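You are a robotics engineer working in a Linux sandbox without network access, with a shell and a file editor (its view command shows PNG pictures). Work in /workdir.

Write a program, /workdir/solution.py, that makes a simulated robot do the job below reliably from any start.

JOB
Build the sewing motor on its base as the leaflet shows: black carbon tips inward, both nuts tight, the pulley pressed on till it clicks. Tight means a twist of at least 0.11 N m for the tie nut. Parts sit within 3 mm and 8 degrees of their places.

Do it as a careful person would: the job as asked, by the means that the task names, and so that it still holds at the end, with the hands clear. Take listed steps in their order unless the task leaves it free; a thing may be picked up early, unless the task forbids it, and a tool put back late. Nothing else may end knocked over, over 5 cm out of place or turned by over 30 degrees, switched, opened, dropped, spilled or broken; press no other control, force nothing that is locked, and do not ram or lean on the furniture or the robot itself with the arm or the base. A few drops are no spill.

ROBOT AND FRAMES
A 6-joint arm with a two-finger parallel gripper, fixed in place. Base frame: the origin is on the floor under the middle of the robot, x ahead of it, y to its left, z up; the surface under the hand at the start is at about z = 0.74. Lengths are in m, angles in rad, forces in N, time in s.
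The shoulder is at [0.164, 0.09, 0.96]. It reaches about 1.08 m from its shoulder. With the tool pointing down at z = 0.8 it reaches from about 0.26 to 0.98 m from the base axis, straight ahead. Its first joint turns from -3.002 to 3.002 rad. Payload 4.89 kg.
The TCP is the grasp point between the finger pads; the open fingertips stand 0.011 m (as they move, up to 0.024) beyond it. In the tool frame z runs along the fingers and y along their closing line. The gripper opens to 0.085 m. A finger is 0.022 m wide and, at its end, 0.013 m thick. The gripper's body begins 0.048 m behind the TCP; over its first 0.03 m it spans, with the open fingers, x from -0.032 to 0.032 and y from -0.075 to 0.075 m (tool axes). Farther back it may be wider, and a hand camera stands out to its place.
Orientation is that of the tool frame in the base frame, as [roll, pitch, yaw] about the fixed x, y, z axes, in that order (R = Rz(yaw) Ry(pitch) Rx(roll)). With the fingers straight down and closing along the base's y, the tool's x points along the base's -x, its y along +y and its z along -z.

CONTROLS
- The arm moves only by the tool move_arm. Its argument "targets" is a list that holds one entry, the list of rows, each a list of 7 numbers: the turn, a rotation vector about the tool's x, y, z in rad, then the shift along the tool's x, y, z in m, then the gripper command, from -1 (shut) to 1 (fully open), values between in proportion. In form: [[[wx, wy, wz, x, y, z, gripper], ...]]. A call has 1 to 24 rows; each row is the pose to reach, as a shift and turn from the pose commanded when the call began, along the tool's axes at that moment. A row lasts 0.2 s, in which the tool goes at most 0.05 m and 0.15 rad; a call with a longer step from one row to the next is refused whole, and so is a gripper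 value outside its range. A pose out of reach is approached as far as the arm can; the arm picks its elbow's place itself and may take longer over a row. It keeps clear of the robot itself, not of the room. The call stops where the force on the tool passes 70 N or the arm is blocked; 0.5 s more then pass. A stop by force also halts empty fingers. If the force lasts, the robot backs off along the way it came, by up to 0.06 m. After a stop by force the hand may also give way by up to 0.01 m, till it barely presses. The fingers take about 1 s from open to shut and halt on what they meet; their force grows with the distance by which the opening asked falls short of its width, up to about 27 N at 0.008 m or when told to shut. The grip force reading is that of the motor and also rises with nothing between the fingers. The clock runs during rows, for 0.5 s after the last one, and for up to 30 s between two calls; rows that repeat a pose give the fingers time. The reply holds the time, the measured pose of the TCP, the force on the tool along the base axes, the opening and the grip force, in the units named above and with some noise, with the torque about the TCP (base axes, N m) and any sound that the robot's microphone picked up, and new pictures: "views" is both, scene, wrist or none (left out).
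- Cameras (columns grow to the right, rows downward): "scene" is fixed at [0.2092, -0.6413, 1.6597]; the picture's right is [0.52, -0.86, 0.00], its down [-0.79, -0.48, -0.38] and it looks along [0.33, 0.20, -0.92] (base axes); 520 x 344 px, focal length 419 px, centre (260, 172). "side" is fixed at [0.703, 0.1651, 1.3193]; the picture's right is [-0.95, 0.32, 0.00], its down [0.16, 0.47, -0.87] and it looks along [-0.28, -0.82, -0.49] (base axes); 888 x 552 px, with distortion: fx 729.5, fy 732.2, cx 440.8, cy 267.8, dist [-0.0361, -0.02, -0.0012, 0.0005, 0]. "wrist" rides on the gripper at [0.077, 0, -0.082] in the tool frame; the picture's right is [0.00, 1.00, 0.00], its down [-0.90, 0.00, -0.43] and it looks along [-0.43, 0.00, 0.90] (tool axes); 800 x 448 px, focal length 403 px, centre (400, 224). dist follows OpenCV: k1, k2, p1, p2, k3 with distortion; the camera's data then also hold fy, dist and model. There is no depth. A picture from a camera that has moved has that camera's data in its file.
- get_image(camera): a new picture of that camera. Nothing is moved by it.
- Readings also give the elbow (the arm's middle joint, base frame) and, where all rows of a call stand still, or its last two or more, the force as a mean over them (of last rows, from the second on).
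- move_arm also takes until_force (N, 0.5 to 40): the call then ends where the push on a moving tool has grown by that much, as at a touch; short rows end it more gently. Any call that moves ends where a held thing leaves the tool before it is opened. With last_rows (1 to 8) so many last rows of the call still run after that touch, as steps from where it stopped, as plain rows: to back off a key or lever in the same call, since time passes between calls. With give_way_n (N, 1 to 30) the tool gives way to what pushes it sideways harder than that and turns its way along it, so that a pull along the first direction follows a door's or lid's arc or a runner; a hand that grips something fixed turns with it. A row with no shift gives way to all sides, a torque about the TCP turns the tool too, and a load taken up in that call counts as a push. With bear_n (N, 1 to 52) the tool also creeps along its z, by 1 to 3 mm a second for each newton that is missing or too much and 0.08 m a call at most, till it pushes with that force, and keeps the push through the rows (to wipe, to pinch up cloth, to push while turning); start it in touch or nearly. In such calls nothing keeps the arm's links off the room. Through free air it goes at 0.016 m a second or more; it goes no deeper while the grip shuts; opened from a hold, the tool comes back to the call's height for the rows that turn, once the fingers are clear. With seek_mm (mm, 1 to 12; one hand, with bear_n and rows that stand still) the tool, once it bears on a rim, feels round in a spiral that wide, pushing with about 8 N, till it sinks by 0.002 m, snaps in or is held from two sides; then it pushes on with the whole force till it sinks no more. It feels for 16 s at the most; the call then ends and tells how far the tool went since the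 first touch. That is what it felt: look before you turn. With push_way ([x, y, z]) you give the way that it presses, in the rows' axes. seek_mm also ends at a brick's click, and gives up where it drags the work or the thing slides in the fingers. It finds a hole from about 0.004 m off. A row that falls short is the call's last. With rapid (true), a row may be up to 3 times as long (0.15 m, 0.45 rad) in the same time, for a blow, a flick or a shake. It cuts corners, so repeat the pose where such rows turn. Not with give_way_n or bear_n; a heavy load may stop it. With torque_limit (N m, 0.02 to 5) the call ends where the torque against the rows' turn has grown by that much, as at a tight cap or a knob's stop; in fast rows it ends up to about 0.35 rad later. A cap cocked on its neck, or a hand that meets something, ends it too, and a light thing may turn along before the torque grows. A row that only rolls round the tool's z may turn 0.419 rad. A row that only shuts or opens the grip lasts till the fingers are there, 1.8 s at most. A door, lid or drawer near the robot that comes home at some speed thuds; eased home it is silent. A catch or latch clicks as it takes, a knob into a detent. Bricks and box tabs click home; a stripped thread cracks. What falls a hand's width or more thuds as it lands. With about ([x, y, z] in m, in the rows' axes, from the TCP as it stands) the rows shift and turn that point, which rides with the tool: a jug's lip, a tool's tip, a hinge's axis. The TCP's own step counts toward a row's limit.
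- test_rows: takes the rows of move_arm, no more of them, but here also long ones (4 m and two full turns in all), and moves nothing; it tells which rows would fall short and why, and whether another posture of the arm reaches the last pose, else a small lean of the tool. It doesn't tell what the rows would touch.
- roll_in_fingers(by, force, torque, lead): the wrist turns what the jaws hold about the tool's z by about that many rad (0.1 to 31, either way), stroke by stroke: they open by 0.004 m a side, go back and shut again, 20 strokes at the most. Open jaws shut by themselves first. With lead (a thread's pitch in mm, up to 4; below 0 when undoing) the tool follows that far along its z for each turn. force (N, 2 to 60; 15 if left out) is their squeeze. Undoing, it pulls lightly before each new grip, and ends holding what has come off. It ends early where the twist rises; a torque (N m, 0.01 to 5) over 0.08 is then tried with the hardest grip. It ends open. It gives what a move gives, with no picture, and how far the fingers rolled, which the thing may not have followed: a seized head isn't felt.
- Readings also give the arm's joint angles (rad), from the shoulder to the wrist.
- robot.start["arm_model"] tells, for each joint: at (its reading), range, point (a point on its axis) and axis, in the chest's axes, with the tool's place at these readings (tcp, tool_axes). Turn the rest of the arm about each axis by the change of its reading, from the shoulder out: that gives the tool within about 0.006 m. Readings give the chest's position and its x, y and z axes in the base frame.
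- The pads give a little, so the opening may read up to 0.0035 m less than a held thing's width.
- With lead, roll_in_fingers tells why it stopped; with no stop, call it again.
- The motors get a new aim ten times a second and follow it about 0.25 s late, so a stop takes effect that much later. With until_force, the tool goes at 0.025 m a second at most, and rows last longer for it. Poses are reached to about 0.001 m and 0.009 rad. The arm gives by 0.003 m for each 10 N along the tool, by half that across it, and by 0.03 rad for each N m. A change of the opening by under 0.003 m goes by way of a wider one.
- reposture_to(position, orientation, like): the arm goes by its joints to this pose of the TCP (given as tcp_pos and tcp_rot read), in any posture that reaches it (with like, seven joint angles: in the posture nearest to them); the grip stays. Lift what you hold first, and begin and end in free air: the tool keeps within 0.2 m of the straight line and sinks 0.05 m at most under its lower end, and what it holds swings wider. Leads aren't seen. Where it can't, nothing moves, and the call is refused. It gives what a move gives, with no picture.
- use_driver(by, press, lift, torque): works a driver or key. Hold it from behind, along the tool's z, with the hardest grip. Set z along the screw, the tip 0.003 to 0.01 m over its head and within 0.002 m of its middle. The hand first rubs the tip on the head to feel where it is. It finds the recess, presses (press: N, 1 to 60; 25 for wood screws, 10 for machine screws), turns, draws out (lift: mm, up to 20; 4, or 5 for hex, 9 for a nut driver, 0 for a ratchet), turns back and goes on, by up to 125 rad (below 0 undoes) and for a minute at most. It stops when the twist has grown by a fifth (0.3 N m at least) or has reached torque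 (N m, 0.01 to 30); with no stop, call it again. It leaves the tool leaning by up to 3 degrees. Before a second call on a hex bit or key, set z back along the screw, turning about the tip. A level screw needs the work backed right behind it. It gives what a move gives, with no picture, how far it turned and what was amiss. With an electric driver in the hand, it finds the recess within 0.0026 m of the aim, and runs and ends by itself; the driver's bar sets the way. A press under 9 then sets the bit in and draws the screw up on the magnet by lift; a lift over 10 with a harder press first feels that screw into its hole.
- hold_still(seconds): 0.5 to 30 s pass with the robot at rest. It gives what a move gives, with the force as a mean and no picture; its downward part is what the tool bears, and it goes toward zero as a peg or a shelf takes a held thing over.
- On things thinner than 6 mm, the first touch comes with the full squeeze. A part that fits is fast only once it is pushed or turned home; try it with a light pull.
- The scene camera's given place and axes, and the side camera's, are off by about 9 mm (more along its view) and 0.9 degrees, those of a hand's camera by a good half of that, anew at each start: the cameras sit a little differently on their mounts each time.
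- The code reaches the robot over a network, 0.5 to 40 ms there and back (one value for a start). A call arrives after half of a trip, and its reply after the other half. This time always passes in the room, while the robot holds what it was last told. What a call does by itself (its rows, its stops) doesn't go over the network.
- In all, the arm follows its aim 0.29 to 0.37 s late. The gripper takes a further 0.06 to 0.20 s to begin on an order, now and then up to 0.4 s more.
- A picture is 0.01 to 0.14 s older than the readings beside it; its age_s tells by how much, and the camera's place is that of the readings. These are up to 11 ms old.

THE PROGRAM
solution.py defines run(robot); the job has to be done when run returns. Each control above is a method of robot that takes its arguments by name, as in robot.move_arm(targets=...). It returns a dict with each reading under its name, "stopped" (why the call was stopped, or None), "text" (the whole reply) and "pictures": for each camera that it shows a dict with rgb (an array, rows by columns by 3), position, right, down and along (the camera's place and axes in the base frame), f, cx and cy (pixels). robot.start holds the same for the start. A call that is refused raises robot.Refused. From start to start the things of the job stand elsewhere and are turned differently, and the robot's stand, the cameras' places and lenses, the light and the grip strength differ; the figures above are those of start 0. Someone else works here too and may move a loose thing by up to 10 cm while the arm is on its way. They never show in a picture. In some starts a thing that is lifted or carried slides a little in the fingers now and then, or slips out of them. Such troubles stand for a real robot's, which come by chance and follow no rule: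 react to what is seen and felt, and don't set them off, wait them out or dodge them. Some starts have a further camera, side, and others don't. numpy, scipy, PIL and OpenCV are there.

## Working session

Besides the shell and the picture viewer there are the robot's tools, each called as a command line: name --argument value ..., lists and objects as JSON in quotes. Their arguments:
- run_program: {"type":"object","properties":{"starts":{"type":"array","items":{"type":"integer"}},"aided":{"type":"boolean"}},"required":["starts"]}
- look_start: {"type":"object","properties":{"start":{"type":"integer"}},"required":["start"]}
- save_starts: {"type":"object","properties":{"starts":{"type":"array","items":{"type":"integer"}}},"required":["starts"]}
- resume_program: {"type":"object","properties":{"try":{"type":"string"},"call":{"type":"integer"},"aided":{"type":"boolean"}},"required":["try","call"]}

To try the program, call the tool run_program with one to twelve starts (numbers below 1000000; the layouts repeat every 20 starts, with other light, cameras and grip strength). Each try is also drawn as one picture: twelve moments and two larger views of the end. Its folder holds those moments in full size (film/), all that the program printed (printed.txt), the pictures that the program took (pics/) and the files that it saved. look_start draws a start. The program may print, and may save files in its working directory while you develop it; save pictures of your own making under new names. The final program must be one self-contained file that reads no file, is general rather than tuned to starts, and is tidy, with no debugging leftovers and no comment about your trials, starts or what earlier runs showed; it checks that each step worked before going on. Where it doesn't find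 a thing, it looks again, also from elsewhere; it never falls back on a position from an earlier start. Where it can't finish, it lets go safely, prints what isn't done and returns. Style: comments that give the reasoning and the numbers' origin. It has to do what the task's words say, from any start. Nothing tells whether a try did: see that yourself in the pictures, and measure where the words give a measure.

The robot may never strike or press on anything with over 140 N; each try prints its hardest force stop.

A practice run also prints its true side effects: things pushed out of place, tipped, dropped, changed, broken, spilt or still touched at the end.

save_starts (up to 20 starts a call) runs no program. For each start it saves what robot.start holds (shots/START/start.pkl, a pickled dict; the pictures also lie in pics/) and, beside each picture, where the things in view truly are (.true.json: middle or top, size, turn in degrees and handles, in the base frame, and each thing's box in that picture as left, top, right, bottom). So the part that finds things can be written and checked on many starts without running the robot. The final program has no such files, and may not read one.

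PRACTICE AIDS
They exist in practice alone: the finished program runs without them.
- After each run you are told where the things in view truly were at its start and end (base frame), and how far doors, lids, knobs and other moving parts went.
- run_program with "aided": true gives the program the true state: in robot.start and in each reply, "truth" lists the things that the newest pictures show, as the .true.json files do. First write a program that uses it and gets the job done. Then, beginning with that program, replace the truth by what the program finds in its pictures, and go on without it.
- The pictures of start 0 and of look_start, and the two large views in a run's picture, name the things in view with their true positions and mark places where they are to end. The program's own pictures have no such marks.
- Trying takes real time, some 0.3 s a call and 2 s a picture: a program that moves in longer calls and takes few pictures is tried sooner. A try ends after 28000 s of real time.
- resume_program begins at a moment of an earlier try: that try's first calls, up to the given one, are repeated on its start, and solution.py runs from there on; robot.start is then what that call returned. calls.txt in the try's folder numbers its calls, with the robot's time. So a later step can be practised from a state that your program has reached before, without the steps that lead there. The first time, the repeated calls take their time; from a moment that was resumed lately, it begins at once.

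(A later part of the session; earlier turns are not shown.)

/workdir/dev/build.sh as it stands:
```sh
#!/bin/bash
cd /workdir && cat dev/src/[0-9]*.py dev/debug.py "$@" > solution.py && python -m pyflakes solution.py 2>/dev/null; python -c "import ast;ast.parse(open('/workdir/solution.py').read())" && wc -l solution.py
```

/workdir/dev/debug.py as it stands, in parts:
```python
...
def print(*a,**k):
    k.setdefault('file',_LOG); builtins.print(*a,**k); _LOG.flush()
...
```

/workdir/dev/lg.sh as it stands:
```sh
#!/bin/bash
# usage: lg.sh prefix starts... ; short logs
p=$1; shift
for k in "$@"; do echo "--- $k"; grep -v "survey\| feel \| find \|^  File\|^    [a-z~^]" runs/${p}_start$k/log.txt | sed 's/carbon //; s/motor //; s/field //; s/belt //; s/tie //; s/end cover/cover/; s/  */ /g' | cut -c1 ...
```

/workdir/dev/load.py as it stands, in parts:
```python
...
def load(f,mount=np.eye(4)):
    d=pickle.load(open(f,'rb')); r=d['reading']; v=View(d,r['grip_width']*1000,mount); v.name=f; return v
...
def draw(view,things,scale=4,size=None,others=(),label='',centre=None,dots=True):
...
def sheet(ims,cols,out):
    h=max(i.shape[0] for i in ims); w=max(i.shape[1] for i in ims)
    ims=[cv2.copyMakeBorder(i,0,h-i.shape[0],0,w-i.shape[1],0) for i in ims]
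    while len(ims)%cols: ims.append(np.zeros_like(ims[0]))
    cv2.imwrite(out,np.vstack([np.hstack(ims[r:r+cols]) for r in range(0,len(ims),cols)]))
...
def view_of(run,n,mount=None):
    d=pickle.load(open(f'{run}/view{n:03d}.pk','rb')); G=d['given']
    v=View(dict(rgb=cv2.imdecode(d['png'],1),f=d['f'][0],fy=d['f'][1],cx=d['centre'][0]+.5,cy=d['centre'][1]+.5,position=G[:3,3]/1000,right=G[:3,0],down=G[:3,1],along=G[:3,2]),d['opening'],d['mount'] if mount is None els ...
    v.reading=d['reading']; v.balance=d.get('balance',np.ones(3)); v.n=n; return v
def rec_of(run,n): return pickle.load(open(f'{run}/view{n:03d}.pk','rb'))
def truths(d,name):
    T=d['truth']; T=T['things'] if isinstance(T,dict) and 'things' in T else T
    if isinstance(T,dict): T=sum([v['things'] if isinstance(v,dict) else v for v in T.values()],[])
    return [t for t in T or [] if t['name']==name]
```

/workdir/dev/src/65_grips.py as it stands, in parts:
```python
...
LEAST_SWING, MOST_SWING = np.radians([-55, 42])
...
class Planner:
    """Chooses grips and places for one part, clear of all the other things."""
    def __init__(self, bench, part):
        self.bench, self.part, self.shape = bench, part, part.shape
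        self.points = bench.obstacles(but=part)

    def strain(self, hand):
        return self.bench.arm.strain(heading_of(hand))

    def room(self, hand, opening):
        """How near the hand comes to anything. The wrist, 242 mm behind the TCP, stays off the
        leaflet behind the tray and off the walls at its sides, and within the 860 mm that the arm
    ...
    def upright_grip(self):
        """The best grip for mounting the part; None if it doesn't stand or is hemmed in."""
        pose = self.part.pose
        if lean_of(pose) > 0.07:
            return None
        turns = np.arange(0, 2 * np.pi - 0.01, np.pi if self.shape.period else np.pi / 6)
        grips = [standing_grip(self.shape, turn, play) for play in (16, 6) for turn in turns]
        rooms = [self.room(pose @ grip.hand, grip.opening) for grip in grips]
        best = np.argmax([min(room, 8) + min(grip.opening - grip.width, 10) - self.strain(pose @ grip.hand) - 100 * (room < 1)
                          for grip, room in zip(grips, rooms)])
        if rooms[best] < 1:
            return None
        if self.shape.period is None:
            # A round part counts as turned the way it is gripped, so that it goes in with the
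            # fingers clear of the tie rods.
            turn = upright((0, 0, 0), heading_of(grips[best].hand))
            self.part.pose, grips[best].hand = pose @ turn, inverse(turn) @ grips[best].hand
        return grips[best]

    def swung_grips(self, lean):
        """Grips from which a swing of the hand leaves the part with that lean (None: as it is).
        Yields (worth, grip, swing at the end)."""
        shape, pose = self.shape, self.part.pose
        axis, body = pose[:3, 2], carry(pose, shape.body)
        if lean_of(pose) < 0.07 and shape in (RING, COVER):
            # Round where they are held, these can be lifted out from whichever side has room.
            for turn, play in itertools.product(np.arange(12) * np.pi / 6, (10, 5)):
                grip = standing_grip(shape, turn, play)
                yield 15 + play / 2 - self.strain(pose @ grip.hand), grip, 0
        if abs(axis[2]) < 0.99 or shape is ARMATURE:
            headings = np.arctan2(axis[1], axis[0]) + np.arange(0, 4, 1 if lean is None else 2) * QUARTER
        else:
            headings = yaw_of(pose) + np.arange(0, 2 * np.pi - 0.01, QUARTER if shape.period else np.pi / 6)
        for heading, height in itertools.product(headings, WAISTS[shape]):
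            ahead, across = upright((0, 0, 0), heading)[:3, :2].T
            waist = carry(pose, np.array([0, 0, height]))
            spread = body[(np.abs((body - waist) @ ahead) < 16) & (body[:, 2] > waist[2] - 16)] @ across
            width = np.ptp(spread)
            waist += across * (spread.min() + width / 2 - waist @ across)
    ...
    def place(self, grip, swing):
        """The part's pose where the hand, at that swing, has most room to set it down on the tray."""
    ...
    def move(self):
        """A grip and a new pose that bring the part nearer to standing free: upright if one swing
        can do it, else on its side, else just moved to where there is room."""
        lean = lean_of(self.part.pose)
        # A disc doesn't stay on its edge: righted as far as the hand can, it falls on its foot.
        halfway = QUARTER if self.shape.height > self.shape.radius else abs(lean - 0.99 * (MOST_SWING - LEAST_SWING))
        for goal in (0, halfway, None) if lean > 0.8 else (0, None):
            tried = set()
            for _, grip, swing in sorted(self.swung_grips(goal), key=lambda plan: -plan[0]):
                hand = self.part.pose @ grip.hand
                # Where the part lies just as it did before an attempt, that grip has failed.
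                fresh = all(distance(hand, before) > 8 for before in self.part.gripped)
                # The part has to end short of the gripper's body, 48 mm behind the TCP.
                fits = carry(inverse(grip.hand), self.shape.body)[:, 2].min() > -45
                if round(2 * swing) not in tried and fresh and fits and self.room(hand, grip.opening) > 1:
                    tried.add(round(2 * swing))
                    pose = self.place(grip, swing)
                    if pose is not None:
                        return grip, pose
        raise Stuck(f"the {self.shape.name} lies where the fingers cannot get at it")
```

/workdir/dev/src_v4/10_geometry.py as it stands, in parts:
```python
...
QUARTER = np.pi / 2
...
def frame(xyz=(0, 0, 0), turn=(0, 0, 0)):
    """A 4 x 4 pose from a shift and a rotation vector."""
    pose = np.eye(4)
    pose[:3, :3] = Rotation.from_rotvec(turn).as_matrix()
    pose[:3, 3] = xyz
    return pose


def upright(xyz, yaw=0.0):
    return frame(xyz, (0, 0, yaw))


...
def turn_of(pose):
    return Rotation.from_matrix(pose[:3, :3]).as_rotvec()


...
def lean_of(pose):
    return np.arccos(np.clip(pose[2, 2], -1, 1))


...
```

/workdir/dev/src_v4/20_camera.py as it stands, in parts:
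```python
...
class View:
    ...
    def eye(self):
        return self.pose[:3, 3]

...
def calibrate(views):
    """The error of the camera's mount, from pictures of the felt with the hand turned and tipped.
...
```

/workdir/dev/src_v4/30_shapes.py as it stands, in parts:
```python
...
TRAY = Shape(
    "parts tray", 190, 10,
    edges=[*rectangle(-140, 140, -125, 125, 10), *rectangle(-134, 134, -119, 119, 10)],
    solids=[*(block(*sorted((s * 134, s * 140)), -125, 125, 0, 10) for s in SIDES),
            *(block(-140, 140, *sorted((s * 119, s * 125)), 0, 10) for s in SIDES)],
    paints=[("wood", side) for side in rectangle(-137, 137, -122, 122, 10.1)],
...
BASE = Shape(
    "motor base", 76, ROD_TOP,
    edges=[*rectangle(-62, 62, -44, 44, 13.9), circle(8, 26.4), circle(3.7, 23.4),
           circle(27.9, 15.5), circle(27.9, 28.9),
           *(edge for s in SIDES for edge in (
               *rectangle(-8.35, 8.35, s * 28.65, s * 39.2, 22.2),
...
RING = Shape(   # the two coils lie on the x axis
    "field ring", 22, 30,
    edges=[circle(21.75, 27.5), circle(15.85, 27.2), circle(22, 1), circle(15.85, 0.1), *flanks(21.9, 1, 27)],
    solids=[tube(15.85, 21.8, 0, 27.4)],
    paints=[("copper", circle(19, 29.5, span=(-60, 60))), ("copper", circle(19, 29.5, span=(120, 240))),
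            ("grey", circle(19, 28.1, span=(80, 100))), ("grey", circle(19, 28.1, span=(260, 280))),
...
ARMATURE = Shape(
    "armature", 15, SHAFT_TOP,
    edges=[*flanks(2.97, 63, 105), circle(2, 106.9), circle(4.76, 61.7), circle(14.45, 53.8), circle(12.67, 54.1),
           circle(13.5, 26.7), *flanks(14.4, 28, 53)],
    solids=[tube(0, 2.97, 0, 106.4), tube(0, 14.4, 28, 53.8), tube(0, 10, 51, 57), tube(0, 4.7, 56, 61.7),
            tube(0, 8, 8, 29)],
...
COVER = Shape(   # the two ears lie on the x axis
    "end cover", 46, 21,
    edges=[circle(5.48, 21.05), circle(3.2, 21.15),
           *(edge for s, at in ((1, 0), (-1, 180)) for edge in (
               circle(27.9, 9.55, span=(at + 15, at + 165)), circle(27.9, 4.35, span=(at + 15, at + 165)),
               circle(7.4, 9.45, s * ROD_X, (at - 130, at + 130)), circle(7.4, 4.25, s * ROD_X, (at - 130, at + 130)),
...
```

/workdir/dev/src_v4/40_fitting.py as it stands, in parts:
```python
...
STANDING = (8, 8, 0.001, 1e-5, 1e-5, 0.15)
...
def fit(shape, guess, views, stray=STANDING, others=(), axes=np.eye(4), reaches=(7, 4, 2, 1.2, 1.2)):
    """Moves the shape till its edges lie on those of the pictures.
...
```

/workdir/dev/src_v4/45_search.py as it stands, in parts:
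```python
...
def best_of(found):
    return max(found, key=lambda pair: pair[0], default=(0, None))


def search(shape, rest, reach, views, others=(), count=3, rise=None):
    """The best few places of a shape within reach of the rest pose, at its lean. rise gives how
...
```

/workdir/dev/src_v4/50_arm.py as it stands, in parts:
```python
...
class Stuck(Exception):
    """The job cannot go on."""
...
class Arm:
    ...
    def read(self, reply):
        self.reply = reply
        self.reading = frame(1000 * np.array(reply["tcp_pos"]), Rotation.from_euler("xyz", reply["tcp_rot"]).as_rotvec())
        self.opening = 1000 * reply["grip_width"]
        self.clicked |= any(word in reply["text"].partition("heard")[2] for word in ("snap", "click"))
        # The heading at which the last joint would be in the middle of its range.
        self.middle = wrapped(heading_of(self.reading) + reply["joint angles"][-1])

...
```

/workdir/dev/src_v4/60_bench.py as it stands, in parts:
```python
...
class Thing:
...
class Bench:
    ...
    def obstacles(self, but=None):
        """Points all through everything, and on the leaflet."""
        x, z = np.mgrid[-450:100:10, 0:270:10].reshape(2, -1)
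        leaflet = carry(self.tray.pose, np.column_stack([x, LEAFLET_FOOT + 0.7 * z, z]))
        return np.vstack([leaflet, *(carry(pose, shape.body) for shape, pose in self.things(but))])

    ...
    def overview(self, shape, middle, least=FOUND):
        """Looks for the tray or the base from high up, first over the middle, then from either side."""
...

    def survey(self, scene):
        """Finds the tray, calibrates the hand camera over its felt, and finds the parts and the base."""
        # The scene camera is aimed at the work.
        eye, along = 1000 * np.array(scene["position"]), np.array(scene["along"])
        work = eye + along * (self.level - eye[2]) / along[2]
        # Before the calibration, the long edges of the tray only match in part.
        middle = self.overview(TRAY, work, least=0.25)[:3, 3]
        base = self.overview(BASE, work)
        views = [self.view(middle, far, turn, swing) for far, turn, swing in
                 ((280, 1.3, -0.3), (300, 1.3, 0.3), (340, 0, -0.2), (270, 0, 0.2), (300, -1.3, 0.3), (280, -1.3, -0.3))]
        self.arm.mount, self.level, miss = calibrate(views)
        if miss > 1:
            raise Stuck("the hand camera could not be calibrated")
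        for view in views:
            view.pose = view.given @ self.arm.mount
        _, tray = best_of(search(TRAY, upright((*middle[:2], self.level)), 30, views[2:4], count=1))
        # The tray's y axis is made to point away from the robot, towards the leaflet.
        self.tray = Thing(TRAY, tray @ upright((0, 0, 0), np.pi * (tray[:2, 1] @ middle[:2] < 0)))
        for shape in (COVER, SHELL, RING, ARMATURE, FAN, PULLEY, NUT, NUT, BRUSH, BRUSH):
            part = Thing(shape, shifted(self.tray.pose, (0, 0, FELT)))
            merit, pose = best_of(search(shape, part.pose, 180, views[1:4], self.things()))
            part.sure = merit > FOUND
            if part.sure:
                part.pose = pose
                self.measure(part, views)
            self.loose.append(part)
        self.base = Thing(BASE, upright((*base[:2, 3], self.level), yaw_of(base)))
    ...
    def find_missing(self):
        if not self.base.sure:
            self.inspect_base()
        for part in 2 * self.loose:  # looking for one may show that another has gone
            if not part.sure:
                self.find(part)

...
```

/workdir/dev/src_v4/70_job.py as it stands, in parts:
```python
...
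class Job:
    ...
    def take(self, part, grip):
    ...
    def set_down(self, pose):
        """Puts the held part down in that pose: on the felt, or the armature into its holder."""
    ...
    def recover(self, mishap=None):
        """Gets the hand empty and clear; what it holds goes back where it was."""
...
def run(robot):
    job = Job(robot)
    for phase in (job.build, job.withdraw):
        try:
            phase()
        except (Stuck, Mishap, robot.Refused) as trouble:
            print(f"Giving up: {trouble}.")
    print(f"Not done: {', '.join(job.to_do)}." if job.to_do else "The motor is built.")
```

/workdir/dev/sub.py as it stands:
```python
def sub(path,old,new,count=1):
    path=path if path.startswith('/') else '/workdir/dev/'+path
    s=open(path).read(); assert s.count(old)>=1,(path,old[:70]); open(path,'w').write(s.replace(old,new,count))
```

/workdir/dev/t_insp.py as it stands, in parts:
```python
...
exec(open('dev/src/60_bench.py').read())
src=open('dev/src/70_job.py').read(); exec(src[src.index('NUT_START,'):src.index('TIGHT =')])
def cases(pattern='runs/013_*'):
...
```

```bash
cd /workdir; cat dev/src/20_camera.py dev/src/40_fitting.py dev/src/45_search.py
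```

```text
# ---------------------------------------------------------------- the hand camera

CAMERA_IN_HAND = frame((76.9, 0, -81.0), Rotation.from_euler("xyz", (-0.445, 0, QUARTER)).as_rotvec())


class View:
    """A picture with its camera's pose, corrected for the error of the mount."""

    def __init__(self, picture, opening, mount):
        self.rgb = np.asarray(picture["rgb"], np.uint8)
        self.f = np.array([picture["f"], picture.get("fy", picture["f"])], float)
        self.centre = np.array([picture["cx"], picture["cy"]], float) - 0.5
        if picture.get("dist") is not None:
            lens = np.array([[self.f[0], 0, self.centre[0]], [0, self.f[1], self.centre[1]], [0, 0, 1]])
            self.rgb = cv2.undistort(self.rgb, lens, np.asarray(picture["dist"], float))
        axes = np.column_stack([picture["right"], picture["down"], picture["along"]])
        self.given = frame(1000 * np.asarray(picture["position"]), Rotation.from_matrix(axes).as_rotvec())
        self.pose = self.given @ mount
        self.hand, self.opening = self.given @ inverse(CAMERA_IN_HAND), opening
        # The root evens out contrast, so that edges on the black parts count too.
        self.tone = cv2.GaussianBlur((self.rgb.astype(np.float32) / 255) ** 0.7, (0, 0), 0.6)
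        self.balance = np.ones(3)  # gains that take out the colour cast
        self.layers = None  # colour and edge maps, made when a search needs them

    @property
    def eye(self):
        return self.pose[:3, 3]

    def project(self, points, pose=None):
        pose = self.pose if pose is None else pose
        local = (points - pose[:3, 3]) @ pose[:3, :3]
        return local[..., :2] / np.maximum(local[..., 2:], 1.0) * self.f + self.centre

    def holds(self, pixels, margin=3):
        size = np.array(self.rgb.shape[1::-1])
        return np.all((pixels > margin) & (pixels < size - 1 - margin), axis=-1)

    def pad_colour(self):
        """The colour of the fingers' pads, which serve as a grey card."""
        spots = np.array(list(itertools.product((-6, -3, 0, 3, 6), (-self.opening / 2, self.opening / 2), range(-15, 6, 5))))
        return sample(self.rgb, self.project(carry(self.hand, spots))[None])[0].mean(axis=0)

    def hidden_by_hand(self, points):
        """Whether the line of sight to each point runs through a finger or its links."""
        eye = carry(inverse(self.hand), self.eye)
        ray = carry(inverse(self.hand), points) - eye
        tip, half = tip_reach(self.opening), self.opening / 2
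        # A finger is 22 mm wide and 13 thick; the wider links begin 33 mm behind its tip.
        blocks = [((-11.5, half + 0.3, -60), (11.5, half + 15, tip + 0.5)),
                  ((-20, half + 2, -90), (20, 76, tip - 33)),
                  ((-33, -1, -120), (33, 76, -48))]
        hidden = np.zeros(points.shape[:-1], bool)
        for (low, high), side in itertools.product(blocks, ((1, 1, 1), (1, -1, 1))):
            ends = np.stack([(np.multiply(corner, side) - eye) / (ray + 1e-9) for corner in (low, high)])
            enter, leave = ends.min(0).max(-1), ends.max(0).min(-1)
            hidden |= (enter < leave) & (enter < 1) & (leave > 0)
        return hidden

    def on_level(self, pixels, z, pose):
        """Where the rays through these pixels meet the level z."""
        way = np.column_stack([(pixels - self.centre) / self.f, np.ones(len(pixels))]) @ pose[:3, :3].T
        return pose[:3, 3] + way * ((z - pose[2, 3]) / way[:, 2:])


def sample(image, pixels):
    """Bilinear samples at a two-dimensional array of pixels."""
    pixels = pixels.astype(np.float32)
    return cv2.remap(image, pixels[..., 0], pixels[..., 1], cv2.INTER_LINEAR, borderMode=cv2.BORDER_REPLICATE)


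def shared_specks(views):
    """For each two pictures, the pixels of the felt's specks that show in both."""
    sift = cv2.SIFT_create(2500, contrastThreshold=0.008)
    specks = []
    for view in views:
        keys, marks = sift.detectAndCompute(cv2.cvtColor(view.rgb, cv2.COLOR_RGB2GRAY), None)
        # SIFT doubles the picture first, which puts its points a quarter pixel too far on.
        specks.append((np.array([key.pt for key in keys]) - 0.25, marks))
    pairs = []
    for i, j in itertools.combinations(range(len(views)), 2):
        if min(len(specks[i][0]), len(specks[j][0])) < 20:
            continue
        matches = [m for m, second in cv2.BFMatcher().knnMatch(specks[i][1], specks[j][1], k=2)
                   if m.distance < 0.75 * second.distance]
        if len(matches) < 20:
            continue
        here, there = specks[i][0][[m.queryIdx for m in matches]], specks[j][0][[m.trainIdx for m in matches]]
        # The fingers ride with the camera and the floor is far off: keep what lies near the
        # felt's level, and of that the largest set on one plane.
        apart = (views[i].on_level(here, BENCH_Z + FELT, views[i].given)
                 - views[j].on_level(there, BENCH_Z + FELT, views[j].given))
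        near = np.flatnonzero(np.linalg.norm(apart, axis=1) < 35)
        if len(near) < 20:
            continue
        _, flat = cv2.findHomography(here[near], there[near], cv2.RANSAC, 0.8)
        keep = near[flat.ravel() > 0]
        if len(keep) >= 20:
            keep = keep[np.linspace(0, len(keep) - 1, min(len(keep), 80)).astype(int)]
            pairs.append((i, j, here[keep], there[keep]))
    return pairs


def calibrate(views):
    """The error of the camera's mount, from pictures of the felt with the hand turned and tipped.

    A speck falls on the same spot of the felt from every side only if the mount is right.
    Returns the correction, the bench's height and the median miss in pixels."""
    pairs = shared_specks(views)
    if len({k for pair in pairs for k in pair[:2]}) < 5:
        return np.eye(4), BENCH_Z, np.inf

    def misses(x):
        mount, own = frame(x[:3], x[3:6] / 1000), x[7:].reshape(-1, 6)
        poses = [view.given @ mount @ frame(d[:3], d[3:] / 1000) for view, d in zip(views, own)]
        return np.concatenate([
            (views[j].project(views[i].on_level(here, BENCH_Z + FELT + x[6], poses[i]), poses[j]) - there).ravel()
            for i, j, here, there in pairs])

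    def costs(x):
        # A speck may be off by 0.3 pixels and each picture's own pose by 0.12 mm and 0.6 mrad;
        # the task gives 5 mm and 9 mrad for the mount.
        miss = misses(x) / 0.3
        own = x[7:].reshape(-1, 6) / np.repeat([0.12, 0.6], 3)
        return np.concatenate([miss / (1 + (miss / 2) ** 2) ** 0.25, own.ravel(), x[:7] / (5, 5, 5, 9, 9, 9, 2)])

    x = least_squares(costs, np.zeros(7 + 6 * len(views)), max_nfev=30).x
    return frame(x[:3], x[3:6] / 1000), BENCH_Z + x[6], np.median(np.abs(misses(x)))


# ---------------------------------------------------------------- fitting shapes to pictures

# How far a fit may stray from its guess: shifts in mm, then turns in rad.
STANDING = (8, 8, 0.001, 1e-5, 1e-5, 0.15)
SNUG = (0.5, 0.5, 0.25, 0.02, 0.02, 0.1)
LOOSE = (5, 5, 5, 0.1, 0.1, 0.15)


def seen(view, points, things):
    """Which points the view shows, past the hand and the given (shape, pose) pairs."""
    shown = view.holds(view.project(points)) & ~view.hidden_by_hand(points)
    for shape, pose in things:
        shown[shown] = ~shape.hides(pose, points[shown], view.eye)
    return shown


def edge_matches(shape, pose, view, others, reach):
    """For each visible edge point, the best edge in the picture within reach (pixels) across it.

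    Returns the points, their normals in the picture, where the edges lie along those, and how
    clear they are (0 to 1)."""
    points, tangents = shape.outline(pose, view.eye)
    index = np.flatnonzero(seen(view, carry(pose, points), [(shape, pose), *others]))
    at = view.project(carry(pose, points[index]))
    along = view.project(carry(pose, points[index] + 0.5 * tangents[index])) - at
    length = np.linalg.norm(along, axis=1)
    # An edge that points at the camera is too short in the picture to tell anything.
    keep = length > 0.3 * 0.5 * view.f[0] / np.linalg.norm(pose[:3, 3] - view.eye)
    index, at, along = index[keep], at[keep], along[keep] / length[keep, None]
    normal = along[:, ::-1] * (1, -1)
    if not len(index):
        return points[index], normal, np.zeros(0), np.zeros(0), index
    steps = np.arange(-np.ceil(reach) - 1, np.ceil(reach) + 1.01, 0.5)
    across = at[:, None] + normal[:, None] * steps[:, None]
    profile = np.mean([sample(view.tone, across + k * along[:, None]) for k in (-1, 0, 1)], axis=0)
    slope = np.linalg.norm(profile[:, 2:] - profile[:, :-2], axis=2)
    left, mid, right = slope[:, :-2], slope[:, 1:-1], slope[:, 2:]
    clear = np.where((mid >= left) & (mid > right), mid ** 2 / (mid ** 2 + 0.04 ** 2), 0)
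    offset = steps[2:-2] + 0.25 * (left - right) / np.minimum(left + right - 2 * mid, -1e-6)
    best = np.arange(len(index)), np.argmax(clear * np.sqrt(mid) * np.exp(-(steps[2:-2] / reach) ** 2), axis=1)
    found = np.sum(at * normal, axis=1) + np.clip(offset[best], -reach - 1, reach + 1)
    return points[index], normal, found, clear[best], index


def fit(shape, guess, views, stray=STANDING, others=(), axes=np.eye(4), reaches=(7, 4, 2, 1.2, 1.2)):
    """Moves the shape till its edges lie on those of the pictures.

    stray is counted along and about the axes of that frame, through the frame's origin if one is
    given. Returns the pose and its support: the share of its visible edges that the pictures show."""
    pivot = axes if axes[:3, 3].any() else frame(guess[:3, 3])
    local = inverse(pivot) @ guess
    stray = np.array(stray, float)

    def posed(x):
        return pivot @ frame(x[:3] * stray[:3], x[3:] * stray[3:]) @ local

    # From close by, the half mm that the shapes and the camera's place are off makes more pixels.
    zoom = max(1, 240 / np.mean([np.linalg.norm(view.eye - shape.middle(guess)) for view in views]))
    x, support = np.zeros(6), 0.0
    for reach in np.maximum(reaches, 1.2 * zoom):
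        matches = [edge_matches(shape, posed(x), view, others, reach) for view in views]
        clear = np.concatenate([match[3] for match in matches])
        if len(clear) < 10:
            return guess, 0.0

        def misses(x):
            pose = posed(x)
            return np.concatenate([np.sum(view.project(carry(pose, points)) * normal, axis=1) - found
                                   for view, (points, normal, found, *_) in zip(views, matches)])

        miss = misses(x)
        slopes = np.column_stack([(misses(x + 0.01 * unit) - miss) / 0.01 for unit in np.eye(6)])
        step = np.zeros(6)
        for scale in reach * np.array([1, 0.7, 0.5, 0.35, 0.35]):
            weights = clear / (1 + ((miss + slopes @ step) / scale) ** 2) ** 2
            step = -np.linalg.solve(slopes.T * weights @ slopes + np.eye(6), slopes.T * weights @ miss + x)
        x = x + step
        support = np.mean(clear * np.exp(-(misses(x) / (0.9 * zoom)) ** 2))
    return posed(x), support


# ---------------------------------------------------------------- finding things

def ramp(value, start, end):
    return np.clip((value - start) / (end - start), 0, 1)


def colour_layers(rgb):
    """For each paint, how well every pixel matches it. The bounds span what the parts measure
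    in hue (degrees), saturation and value under dim and bright light."""
    hue, sat, val = cv2.split(cv2.cvtColor(np.minimum(rgb / 255, 1).astype(np.float32), cv2.COLOR_RGB2HSV))
    hue = (hue + 60) % 360 - 60
    vivid = ramp(sat, 0.38, 0.55) * ramp(val, 0.1, 0.18)
    glare = ramp(val, 0.95, 1) * ramp(sat, 0.15, 0.3)
    return {"brass": np.maximum(vivid, glare) * ramp(hue, 27, 33) * ramp(hue, 72, 62),
            "copper": vivid * ramp(hue, 10, 16) * ramp(hue, 32, 27),
            "wood": ramp(sat, 0.33, 0.42) * ramp(hue, 20, 25) * ramp(hue, 42, 36) * ramp(val, 0.2, 0.35),
            "red": vivid * ramp(hue, -10, 2) * ramp(hue, 28, 21),
            "blue": ramp(sat, 0.15, 0.35) * ramp(hue, 175, 190) * ramp(hue, 240, 225),
            "black": ramp(val, 0.42, 0.22) * ramp(sat, 0.6, 0.4),
            "grey": ramp(sat, 0.35, 0.2) * ramp(val, 0.15, 0.27) * ramp(val, 0.68, 0.52),
            "pale": ramp(sat, 0.33, 0.23) * ramp(val, 0.4, 0.7),
            "steel": ramp(sat, 0.34, 0.24) * ramp(val, 0.12, 0.24),
            "coloured": ramp(sat, 0.25, 0.45)}


def edge_layers(tone):
    """How clear an edge passes within a pixel of each pixel, for eight directions across it."""
    dx, dy = (cv2.Sobel(tone, cv2.CV_32F, *order, scale=1 / 8) for order in ((1, 0), (0, 1)))
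    layers = []
    for angle in np.arange(8) * np.pi / 8:
        cos, sin = np.float32(np.cos(angle)), np.float32(np.sin(angle))
        across = np.sum((dx * cos + dy * sin) ** 2, axis=2)
        along = np.sum((dy * cos - dx * sin) ** 2, axis=2)
        layers.append(cv2.dilate(across / (across + 3 * along + 0.045 ** 2), np.ones((3, 3))))
    return layers


def stand_out(tone):
    """How much of each pixel's neighbourhood differs from the floor round it. The steel parts
    have nearly the colour of the felt and the bench, and only their shading gives them away."""
    floor = cv2.medianBlur((255 * tone).astype(np.uint8), 61) / np.float32(255)
    return cv2.GaussianBlur(ramp(np.linalg.norm(tone - floor, axis=2), 0.04, 0.12), (0, 0), 6)


def layers_of(view):
    if view.layers is None:
        view.layers = {**colour_layers(view.rgb * view.balance), **dict(enumerate(edge_layers(view.tone))),
                       "odd": stand_out(view.tone)}
    return view.layers


def cues(shape, pose, view, others=(), most=1000):
    """The visible paints and edges of a posed shape: two lists of (points, layer that should show them)."""
    layers = layers_of(view)
    spots = [carry(pose, points[::-(-len(points) * 5 // most)]) for _, (points, *_) in shape.paints]
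    points, tangents = (column[::-(-len(column) // most)] for column in shape.outline(pose, view.eye))
    along = view.project(carry(pose, points + tangents)) - view.project(carry(pose, points))
    direction = np.round(np.arctan2(along[:, 0], -along[:, 1]) * 8 / np.pi) % 8
    points = carry(pose, points)
    *spots_shown, shown = np.split(seen(view, np.vstack([*spots, points]), [(shape, pose), *others]),
                                   np.cumsum([len(spot) for spot in spots]))
    paints = [(spot[keep], layers[colour]) for spot, keep, (colour, _) in zip(spots, spots_shown, shape.paints)]
    edges = [(points[shown & (direction == k)], layers[k]) for k in range(8)]
    return [[cue for cue in kind if len(cue[0])] for kind in (paints, edges)]


def showing(cue_list, view, shifts):
    """For each cue, how well the view shows each of its points at each shift."""
    ends = np.cumsum([len(points) for points, _ in cue_list])
    if not len(ends):
        return []
    axes, eye = view.pose[:3, :3].astype(np.float32), view.eye.astype(np.float32)
    points = (np.vstack([points for points, _ in cue_list]).astype(np.float32) - eye) @ axes
    x, y, z = (along[:, None] + at for along, at in zip((shifts.astype(np.float32) @ axes).T, points.T))
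    z = np.maximum(z, 1)
    x, y = x / z * float(view.f[0]) + float(view.centre[0]), y / z * float(view.f[1]) + float(view.centre[1])
    return [cv2.remap(layer, x[:, end - len(part):end].copy(), y[:, end - len(part):end].copy(), cv2.INTER_LINEAR)
            for (part, layer), end in zip(cue_list, ends)]


def likeness(shape, pose, views, shifts, others=(), most=1000, keep=None):
    """How well the pictures show the shape's paints, and its edges, at each of these shifts from the pose.
    With keep, the edges are only tried at so many shifts, where the paints fit and something stands out."""
    paints, edges = zip(*(cues(shape, pose, view, others, most) for view in views))
    score = np.zeros((2, len(shifts)))
    if not any(paints) or not any(edges):
        return score
    score[0] = np.mean([shown.mean(axis=1) for view, cue_list in zip(views, paints)
                        for shown in showing(cue_list, view, shifts)], axis=0)
    best = slice(None)
    if keep:
        odd = sum(showing([(shape.middle(pose)[None], layers_of(view)["odd"])], view, shifts)[0][:, 0] for view in views)
        best = np.argsort(-score[0] * (odd + 0.1))[:keep]
    score[1, best] = np.hstack([shown for view, cue_list in zip(views, edges)
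                                for shown in showing(cue_list, view, shifts[best])]).mean(axis=1)
    return score


def disc_of_shifts(reach, step):
    x, y = np.meshgrid(*2 * [np.arange(-(reach // step), reach // step + 1) * step])
    return np.column_stack([x.ravel(), y.ravel(), 0 * x.ravel()])[np.hypot(x, y).ravel() <= reach]


def turned(shape, pose, step):
    """The pose turned about the upright through the shape's middle, in steps till it looks the same again."""
    period = (shape.period or step) if abs(pose[2, 2]) > 0.995 else 2 * np.pi
    middle = frame(shape.middle(pose))
    return [middle @ upright((0, 0, 0), yaw) @ inverse(middle) @ pose
            for yaw in np.linspace(0, period, round(period / step), endpoint=False)]


def rated(shape, guess, views, stray, others=()):
    """Fits a close guess. Returns its merit from 0 to 1, for which both the edges and the paints
    have to be there, and its pose."""
    pose, support = fit(shape, guess, views, stray, others, reaches=(3, 2, 1.2, 1.2))
    return support * np.sqrt(likeness(shape, pose, views, np.zeros((1, 3)), others)[0][0]), pose


def relief(spots, things):
    """The height of the highest thing at each spot, on a 3 mm grid; 0 where there is none."""
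    points = np.vstack([carry(pose, shape.body) for shape, pose in things])
    corner = np.minimum(points.min(axis=0), spots.min(axis=0))[:2]
    cells, asked = (tuple(((p[:, :2] - corner) // 3).astype(int).T) for p in (points, spots))
    tops = np.zeros(np.hstack([cells, asked]).max(axis=1) + 1)
    np.maximum.at(tops, cells, points[:, 2])
    return cv2.morphologyEx(tops, cv2.MORPH_CLOSE, np.ones((3, 3)))[asked]


def best_of(found):
    return max(found, key=lambda pair: pair[0], default=(0, None))


def search(shape, rest, reach, views, others=(), count=3, rise=None):
    """The best few places of a shape within reach of the rest pose, at its lean. rise gives how
    much higher it would be with its middle at given spots. Returns (merit, pose) pairs."""
    grid = max(2.0, reach / 95)  # OpenCV samples at most 32767 rows at once
    shifts = disc_of_shifts(reach, grid)
    if rise:
        shifts[:, 2] = rise(shape.middle(rest) + shifts)
    step = min(0.5, 14 / np.hypot(shape.radius, shape.height / 2 * np.sin(lean_of(rest))))
    poses = turned(shape, rest, step)
    score = np.max([np.prod(likeness(shape, pose, views, shifts, most=60, keep=30000 // len(poses)), axis=0)
                    for pose in poses], axis=0)
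    for other, pose in others:
        if other is shape:
            score[np.linalg.norm(shape.middle(rest)[:2] + shifts[:, :2] - other.middle(pose)[:2], axis=1) < 1.5 * shape.radius] = 0
    found, nearby = [], disc_of_shifts(1.5 * grid, grid / 2)
    for _ in range(count):
        best = np.argmax(score)
        if score[best] <= 0.03:
            break
        score[np.linalg.norm((shifts - shifts[best])[:, :2], axis=1) < 12] = 0
        poses = turned(shape, shifted(rest, shifts[best]), step / 4)
        scores = np.array([np.prod(likeness(shape, pose, views, nearby, most=150), axis=0) for pose in poses])
        turn, shift = np.unravel_index(np.argmax(scores), scores.shape)
        found.append(rated(shape, shifted(poses[turn], nearby[shift]), views, STANDING, others))
    return found


def settle(shape, pose, views, others=()):
    """Tilts and shifts a roughly placed shape, which may lean on anything, to where the pictures
    show it. Returns its merit and pose."""
    ways = np.array(list(itertools.product((0, -1, 1), repeat=3)))
    grid = np.mgrid[-3:4, -3:4, -4:5].reshape(3, -1).T
    for tilt, step in ((0.25, 2.0), (0.12, 1.2), (0.06, 0.6)):
        middle = frame(shape.middle(pose))
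        poses = [middle @ frame(turn=tilt * way) @ inverse(middle) @ pose for way in ways]
        scores = np.array([np.prod(likeness(shape, tilted, views, step * grid, others, most=150), axis=0) for tilted in poses])
        way, shift = np.unravel_index(np.argmax(scores), scores.shape)
        pose = shifted(poses[way], step * grid[shift])
    return rated(shape, pose, views, LOOSE, others)
```

```bash
cd /workdir; grep -n "axes=\| fit(\|edge_matches(" dev/src/*.py | cut -c1-170; cat > dev/t_tray2.py <<'E'
exec(open('dev/load.py').read())
out=[]
for run in sorted(glob.glob('runs/027_*')+glob.glob('runs/026_*')):
    ms=[rec_of(run,n)['mount'] for n in range(1,14)]; first=next(i for i,m in enumerate(ms) if not np.allclose(m,np.eye(4)))+1
    m=ms[first-1]; V=[view_of(run,n,m) for n in range(first-4,first-2)]
    tray=[p for a,p in rec_of(run,first+2)['things'] if a=='parts tray'][0]
    merit,p=best_of(search(TRAY,upright(tray[:3,3]+(3,2,0)),30,V,count=1)); out.append(f'{first}:{merit:.2f}')
print(*out)
E
python3 dev/t_tray2.py
```

```text
dev/src/40_fitting.py:17:def edge_matches(shape, pose, view, others, reach):
dev/src/40_fitting.py:45:def fit(shape, guess, views, stray=STANDING, others=(), axes=np.eye(4), reaches=(7, 4, 2, 1.2, 1.2)):
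dev/src/40_fitting.py:61:        matches = [edge_matches(shape, posed(x), view, others, reach) for view in views]
dev/src/45_search.py:115:    pose, support = fit(shape, guess, views, stray, others, reaches=(3, 2, 1.2, 1.2))
dev/src/60_bench.py:101:        pose, support = fit(thing.shape, thing.pose, views, STANDING, others)
9:0.52 10:0.48 9:0.46 9:0.53 9:0.58 9:0.57 9:0.53 9:0.55 9:0.45 9:0.59 9:0.58 9:0.53 9:0.58 9:0.34 9:0.55 9:0.43 9:0.53 9:0.58 9:0.59 9:0.58 9:0.56 9:0.60 9:0.42 9:0.55
```

```bash
cd /workdir; cat > /tmp/p.py <<'E'
exec(open('/workdir/dev/sub.py').read())
sub('src/40_fitting.py', '''def fit(shape, guess, views, stray=STANDING, others=(), axes=np.eye(4), reaches=(7, 4, 2, 1.2, 1.2)):
    """Moves the shape till its edges lie on those of the pictures.

    stray is counted along and about the axes of that frame, through the frame's origin if one is
    given. Returns the pose and its support: the share of its visible edges that the pictures show."""
    pivot = axes if axes[:3, 3].any() else frame(guess[:3, 3])
''', '''def fit(shape, guess, views, stray, others, reaches=(7, 4, 2, 1.2, 1.2)):
    """Moves the shape till its edges lie on those of the pictures, looking less far each round.

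    stray is counted along and about the room's axes, through the shape's foot. Returns the pose
    and its support: the share of its visible edges that the pictures show."""
    pivot = frame(guess[:3, 3])
''')
sub('src/40_fitting.py', "np.zeros(0), np.zeros(0), index\n", "np.zeros(0), np.zeros(0)\n")
sub('src/40_fitting.py', "found, clear[best], index\n", "found, clear[best]\n")
sub('src/40_fitting.py', "(points, normal, found, *_) in", "(points, normal, found, _) in")
sub('src/60_bench.py', '''    def survey(self, scene):
        """Finds the tray, calibrates the hand camera over its felt, and finds the parts and the base."""
''', '''    def find_tray(self, work):
        """Finds the tray and calibrates the hand camera over its felt. Returns the pictures."""
        for extra in (0, 0.2, -0.2):
            # Before the calibration, the long edges of the tray only match in part.
            middle = self.overview(TRAY, work, least=0.25)[:3, 3]
            views = [self.view(middle, far, turn + extra, swing) for far, turn, swing in
                     ((280, 1.3, -0.3), (300, 1.3, 0.3), (340, 0, -0.2), (270, 0, 0.2), (300, -1.3, 0.3), (280, -1.3, -0.3))]
            mount, level, miss = calibrate(views)
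            for view in views:
                view.pose = view.given @ mount
            merit, tray = best_of(search(TRAY, upright((*middle[:2], level)), 30, views[2:4], count=1))
            if miss < 1 and merit:
                self.arm.mount, self.level = mount, level
                # The tray's y axis is made to point away from the robot, towards the leaflet.
                self.tray = Thing(TRAY, tray @ upright((0, 0, 0), np.pi * (tray[:2, 1] @ middle[:2] < 0)))
                return views
        raise Stuck("the hand camera cannot be calibrated over the tray")

    def survey(self, scene):
        """Finds the tray, the parts on it and the base."""
''')
sub('src/60_bench.py', '''        # Before the calibration, the long edges of the tray only match in part.
        middle = self.overview(TRAY, work, least=0.25)[:3, 3]
        base = self.overview(BASE, work)
        views = [self.view(middle, far, turn, swing) for far, turn, swing in
                 ((280, 1.3, -0.3), (300, 1.3, 0.3), (340, 0, -0.2), (270, 0, 0.2), (300, -1.3, 0.3), (280, -1.3, -0.3))]
        self.arm.mount, self.level, miss = calibrate(views)
        if miss > 1:
            raise Stuck("the hand camera could not be calibrated")
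        for view in views:
            view.pose = view.given @ self.arm.mount
        _, tray = best_of(search(TRAY, upright((*middle[:2], self.level)), 30, views[2:4], count=1))
        # The tray's y axis is made to point away from the robot, towards the leaflet.
        self.tray = Thing(TRAY, tray @ upright((0, 0, 0), np.pi * (tray[:2, 1] @ middle[:2] < 0)))
''', '''        base = self.overview(BASE, work)
        views = self.find_tray(work)
''')
sub('src/70_job.py', '''        except (Stuck, Mishap, robot.Refused) as trouble:
''', '''        except Exception as trouble:  # whatever it is, the hand is still to let go and withdraw
''')
# the cover
sub('src/65_grips.py', '''        if abs(axis[2]) < 0.99 or shape is ARMATURE:
            headings''', '''        # The cover fits between the fingers only with its ears ahead and behind, however it leans.
        if (abs(axis[2]) < 0.99 and shape is not COVER) or shape is ARMATURE:
            headings''')
sub('src/65_grips.py', '''        lean = lean_of(self.part.pose)
        # A disc doesn't stay on its edge: righted as far as the hand can, it falls on its foot.
        halfway = QUARTER if self.shape.height > self.shape.radius else abs(lean - 0.99 * (MOST_SWING - LEAST_SWING))
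''', '''        lean = lean_of(self.part.pose)
        # A disc doesn't stay on its edge: righted as far as the hand can, it falls on its foot.
        rest = abs((np.pi if self.shape is COVER else lean) - 0.99 * (MOST_SWING - LEAST_SWING))
        halfway = QUARTER if self.shape.height > self.shape.radius else rest
''')
E
python3 /tmp/p.py; sed -i 's/^rng=/RESTS[COVER]+=[(153,57),(153,-65)]\nrng=/' dev/t_plan.py; timeout 500 python3 dev/t_plan.py 2 5 cover
```

```text
end cover 155 90 2 2 2 2 2 6.3s
end cover 180 0 5 5 5 5 5 18.9s
end cover 153 57 2 2 3 3 2 9.7s
end cover 153 -65 2 2 2 3 2 7.4s
```

```bash
cd /workdir; cat > /tmp/p.py <<'E'
exec(open('/workdir/dev/sub.py').read())
sub('src/65_grips.py', '''        # The cover fits between the fingers only with its ears ahead and behind, however it leans.
        if (abs(axis[2]) < 0.99 and shape is not COVER) or shape is ARMATURE:
''', '''        if np.sin(self.lean) > 0.14 or shape is ARMATURE:
''')
sub('src/65_grips.py', '''        lean = lean_of(self.part.pose)
        # A disc doesn't stay on its edge: righted as far as the hand can, it falls on its foot.
        rest = abs((np.pi if self.shape is COVER else lean) - 0.99 * (MOST_SWING - LEAST_SWING))
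        halfway = QUARTER if self.shape.height > self.shape.radius else rest
        for goal in (0, halfway, None) if lean > 0.8 else (0, None):
''', '''        # A disc doesn't stay on its edge: righted as far as the hand can, it falls on its foot.
        halfway = QUARTER if self.shape.height > self.shape.radius else abs(self.lean - 0.99 * (MOST_SWING - LEAST_SWING))
        for goal in (0, halfway, None) if self.lean > 0.8 else (0, None):
''')
sub('src/65_grips.py', '''        self.points = bench.obstacles(but=part)
''', '''        self.points = bench.obstacles(but=part)
        self.lean = lean_of(part.pose)
        # Upside down, the cover tips by 27 degrees on its boss. It is taken as if it lay flat:
        # only with its ears ahead and behind does it fit between the fingers.
        if self.shape is COVER and self.lean > 2.5:
            self.lean = np.pi
''')
sub('src/65_grips.py', '''        if lean_of(pose) > 0.07:
            return None''', '''        if self.lean > 0.07:
            return None''')
sub('src/65_grips.py', "        if lean_of(pose) < 0.07 and shape in (RING, COVER):", "        if self.lean < 0.07 and shape in (RING, COVER):")
E
python3 /tmp/p.py; cat > dev/x11.py <<'E'

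# practice: turn the cover over and right it again
import random
def _build(self):
    bench=self.bench; arm=self.arm; bench.survey(self.arm.reply["pictures"]["scene"])
    for shape,seat,entry in ():
        self.mount(shape,seat,entry)
    part=next(p for p in bench.loose if p.shape is COVER)
    bench.loose=[p for p in bench.loose]
    for k in range(3):
        if arm.reply['time']>900: break
        pl=Planner(bench,part); pose=None
        for _,grip,swing in sorted((x for x in pl.swung_grips(1.68) if x[2]),key=lambda x:-x[0]):
            if pl.room(part.pose@grip.hand,grip.opening)>1:
                pose=pl.place(grip,swing)
                if pose is not None: break
        if pose is None: print('no flip plan'); grip,pose=pl.move()
        try: self.take(part,grip); self.set_down(pose)
        except Mishap as m: self.recover(m)
        print('FLIPPED',np.degrees(lean_of(pose)))
        for n in range(7):
            try:
                bench.find_missing(); print('  pose',turn_of(part.pose),'ears',part.pose[:3,0],'axis',part.pose[:3,2])
                pl=Planner(bench,part)
                if pl.upright_grip() is not None: print('STANDS after',n); break
                grip,pose=pl.move(); self.take(part,grip); self.set_down(pose)
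            except Mishap as m: self.recover(m)
Job.build=_build
E
dev/build.sh dev/x11.py;  timeout 500 python3 dev/t_plan.py 2 3 cover
```

```text
1756 solution.py
end cover 155 90 2 2 2 7.0s
end cover 180 0 2 2 2 6.7s
end cover 153 57 2 2 2 6.7s
end cover 153 -65 3 2 2 6.9s
```

run_program --starts '[211,212]' --aided true

```text
start 211: the program ran to its end; ended at 110 s after 32 calls; force stops 0; side effects: none; picture: runs/029_start211/film.png
truly, at the start (base frame, m): motor base middle [0.611, -0.425, 0.798], turned -165.0 degrees; carbon brush middle [0.445, -0.46, 0.758], turned -135.0 degrees; carbon brush middle [0.411, -0.494, 0.758], turned -135.0 degrees; field ring middle [0.546, -0.581, 0.761], turned 45.0 degrees; armature middle [0.482, -0.645, 0.799], turned 45.0 degrees; motor fan middle [0.486, -0.522, 0.752], turned 45.0 degrees; motor shell middle [0.422, -0.705, 0.78], turned -135.0 degrees; end cover middle [0.422, -0.592, 0.756], turned 45.0 degrees; tie nut middle [0.357, -0.548, 0.754], turned 45.0 degrees; tie nut middle [0.315, -0.591, 0.754], turned 45.0 degrees; belt pulley middle [0.356, -0.653, 0.754], turned 45.0 degrees
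truly, at the end (base frame, m): motor base middle [0.611, -0.425, 0.798], turned -165.0 degrees; carbon brush middle [0.445, -0.46, 0.758], turned -135.0 degrees; carbon brush middle [0.411, -0.494, 0.758], turned -135.0 degrees; field ring middle [0.546, -0.581, 0.761], turned 45.0 degrees; armature middle [0.482, -0.645, 0.799], turned 45.0 degrees; motor fan middle [0.486, -0.522, 0.752], turned 45.0 degrees; motor shell middle [0.422, -0.705, 0.78], turned -135.0 degrees; end cover middle [0.422, -0.592, 0.756], turned 45.0 degrees; tie nut middle [0.357, -0.548, 0.754], turned 45.0 degrees; tie nut middle [0.315, -0.591, 0.754], turned 45.0 degrees; belt pulley middle [0.356, -0.653, 0.754], turned 45.0 degrees; motor parts tray middle [0.435, -0.591, 0.754], turned -135.0 degrees; leaflet middle [0.785, -0.642, 0.873], turned -140.0 degrees; green long-sleeved top middle [0.424, -0.923, 0.769]
built 0

start 212: the program ran to its end; ended at 334 s after 102 calls; force stops 0; side effects: none; picture: runs/029_start212/film.png
truly, at the start (base frame, m): motor base middle [0.583, -0.396, 0.798], turned -155.0 degrees; carbon brush middle [0.445, -0.46, 0.758], turned -135.0 degrees; carbon brush middle [0.412, -0.494, 0.758], turned -135.0 degrees; field ring middle [0.546, -0.581, 0.761], turned 45.0 degrees; armature middle [0.482, -0.645, 0.799], turned 45.0 degrees; motor fan middle [0.486, -0.522, 0.752], turned 45.0 degrees; motor shell middle [0.422, -0.705, 0.78], turned -135.0 degrees; end cover middle [0.422, -0.592, 0.756], turned 45.0 degrees; tie nut middle [0.357, -0.548, 0.754], turned 45.0 degrees; tie nut middle [0.315, -0.59, 0.754], turned 45.0 degrees; belt pulley middle [0.356, -0.653, 0.754], turned 45.0 degrees
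truly, at the end (base frame, m): motor base middle [0.583, -0.397, 0.798], turned -154.0 degrees; carbon brush middle [0.445, -0.46, 0.758], turned -135.0 degrees; carbon brush middle [0.412, -0.494, 0.758], turned -135.0 degrees; field ring middle [0.546, -0.581, 0.761], turned 45.0 degrees; armature middle [0.482, -0.645, 0.799], turned 45.0 degrees; motor fan middle [0.486, -0.522, 0.752], turned 45.0 degrees; motor shell middle [0.422, -0.705, 0.78], turned -135.0 degrees; end cover middle [0.403, -0.587, 0.756], turned -137.0 degrees; tie nut middle [0.357, -0.548, 0.754], turned 45.0 degrees; tie nut middle [0.315, -0.59, 0.754], turned 45.0 degrees; belt pulley middle [0.356, -0.653, 0.754], turned 45.0 degrees; motor parts tray middle [0.435, -0.59, 0.754], turned -135.0 degrees; leaflet middle [0.698, -0.688, 0.873], turned -138.0 degrees; green long-sleeved top middle [0.424, -0.923, 0.769]
built 0
```

```bash
cd /workdir; dev/build.sh; W=130 dev/lg.sh 029 211 212 | grep -v "r150\|measure\|Not done"
```

```text
1728 solution.py
--- 211
3 !! go Mishap: the arm fell short of its aim | view 0 hand [ 432.1 -425.1 1125.2] w 85.0
16 !! go Mishap: the arm fell short of its aim | view 1 hand [ 514.67 -429.21 1127.79] w 85.0
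35 !! go Mishap: the arm fell short of its aim | view 4 hand [ 407.37 -576.39 963.16] w 85.0
42 !! go Mishap: the arm fell short of its aim | view 5 hand [ 398.8 -545.1 924.6] w 85.0
44 !! go Mishap: the arm fell short of its aim | view 6 hand [ 468.54 -516.35 914.88] w 85.0
46 !! go Mishap: the arm fell short of its aim | view 7 hand [ 438.63 -572.42 916.4 ] w 85.0
94 !! go Mishap: the arm fell short of its aim | view 10 hand [ 427.5 -589.54 905.18] w 61.4
Starting the step afresh: the arm fell short of its aim.
FLIPPED 96.25690958197828
 pose [ 0. 0. -2.36] ears [-0.71 -0.71 -0. ] axis [-0. -0. 1.]
STANDS after 0
99 !! go Mishap: the arm fell short of its aim | view 10 hand [ 428.3 -590.14 905.28] w 61.4
Starting the step afresh: the arm fell short of its aim.
FLIPPED 96.25690958197828
 pose [ 0. 0. -2.36] ears [-0.71 -0.71 -0. ] axis [-0. -0. 1.]
STANDS after 0
105 !! go Mishap: the arm fell short of its aim | view 10 hand [ 426.3 -590.04 905.88] w 61.4
Starting the step afresh: the arm fell short of its aim.
FLIPPED 96.25690958197828
 pose [ 0. 0. -2.36] ears [-0.71 -0.71 -0. ] axis [-0. -0. 1.]
STANDS after 0
END 109.7 0 cpu 75
--- 212
90 take == cover at [ 421.9 -591.12 745.67] w 56.1 F 31.6 view 12
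FLIPPED 96.2569095819783
156 spot cover r16 views 16-18 merit 0.43 mid [ 385.6 -595.13 762.76] lean 1
 pose [0.02 0. 0.74] ears [0.74 0.68 0. ] axis [ 0.01 -0.02 1. ]
STANDS after 0
197 take == cover at [ 385.49 -594.95 752.26] w 55.6 F 31.3 view 20
FLIPPED 96.25571832608742
245 spot cover r16 views 24-26 merit 0.68 mid [ 392.28 -567.66 756.17] lean 0
 pose [ 0. -0. -0.01] ears [ 1. -0.01 0. ] axis [-0. -0. 1.]
STANDS after 0
261 take == cover at [ 392.28 -567.66 745.67] w 55.8 F 31.6 view 28
FLIPPED 96.25690958197832
314 spot cover r16 views 32-34 merit 0.41 mid [ 402.63 -586.94 762.7 ] lean 1
 pose [-0.01 0.02 -2.39] ears [-0.73 -0.68 -0. ] axis [ 0.01 -0.01 1. ]
STANDS after 0
END 333.9 0 cpu 171
```

```bash
cd /workdir; grep -c "fell short" runs/0{16,19,20,21,26,27}_*/log.txt | grep -v ":0"; head -12 runs/029_start211/calls.txt | cut -c1-260; python3 - <<'E'
exec(open('dev/load.py').read())
run='runs/029_start212'
N=pickle.load(open(run+'/notes.pk','rb'))
ims=[]
for n in (17,33):
  p=[x for x in N if x[0]==n][-1][1][0][1]
  for k in (n-1,n,n+1):
    v=view_of(run,k); ims.append(draw(v,[(COVER,p)],size=400,label=str(k),dots=(k==n)))
  print(truths(rec_of(run,n),'end cover'))
sheet(ims,3,'v/a.png')
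E
```

```text
1 3.3 s move_arm
2 3.3 s get_image
3 14.1 s move_arm
4 16.5 s move_arm
5 16.5 s get_image
6 28.7 s move_arm
7 29.7 s move_arm
8 29.7 s get_image
9 31.8 s move_arm
10 31.8 s get_image
11 34.7 s move_arm
12 34.7 s get_image
[{'name': 'end cover', 'centre': [0.386, -0.596, 0.756], 'size': [0.091, 0.056, 0.021], 'yaw': -137.0, 'tilt': 180, 'foot_top_z': [0.746, 0.767]}]
[{'name': 'end cover', 'centre': [0.403, -0.587, 0.756], 'size': [0.091, 0.056, 0.021], 'yaw': -137.0, 'tilt': 180, 'foot_top_z': [0.746, 0.767]}]
```

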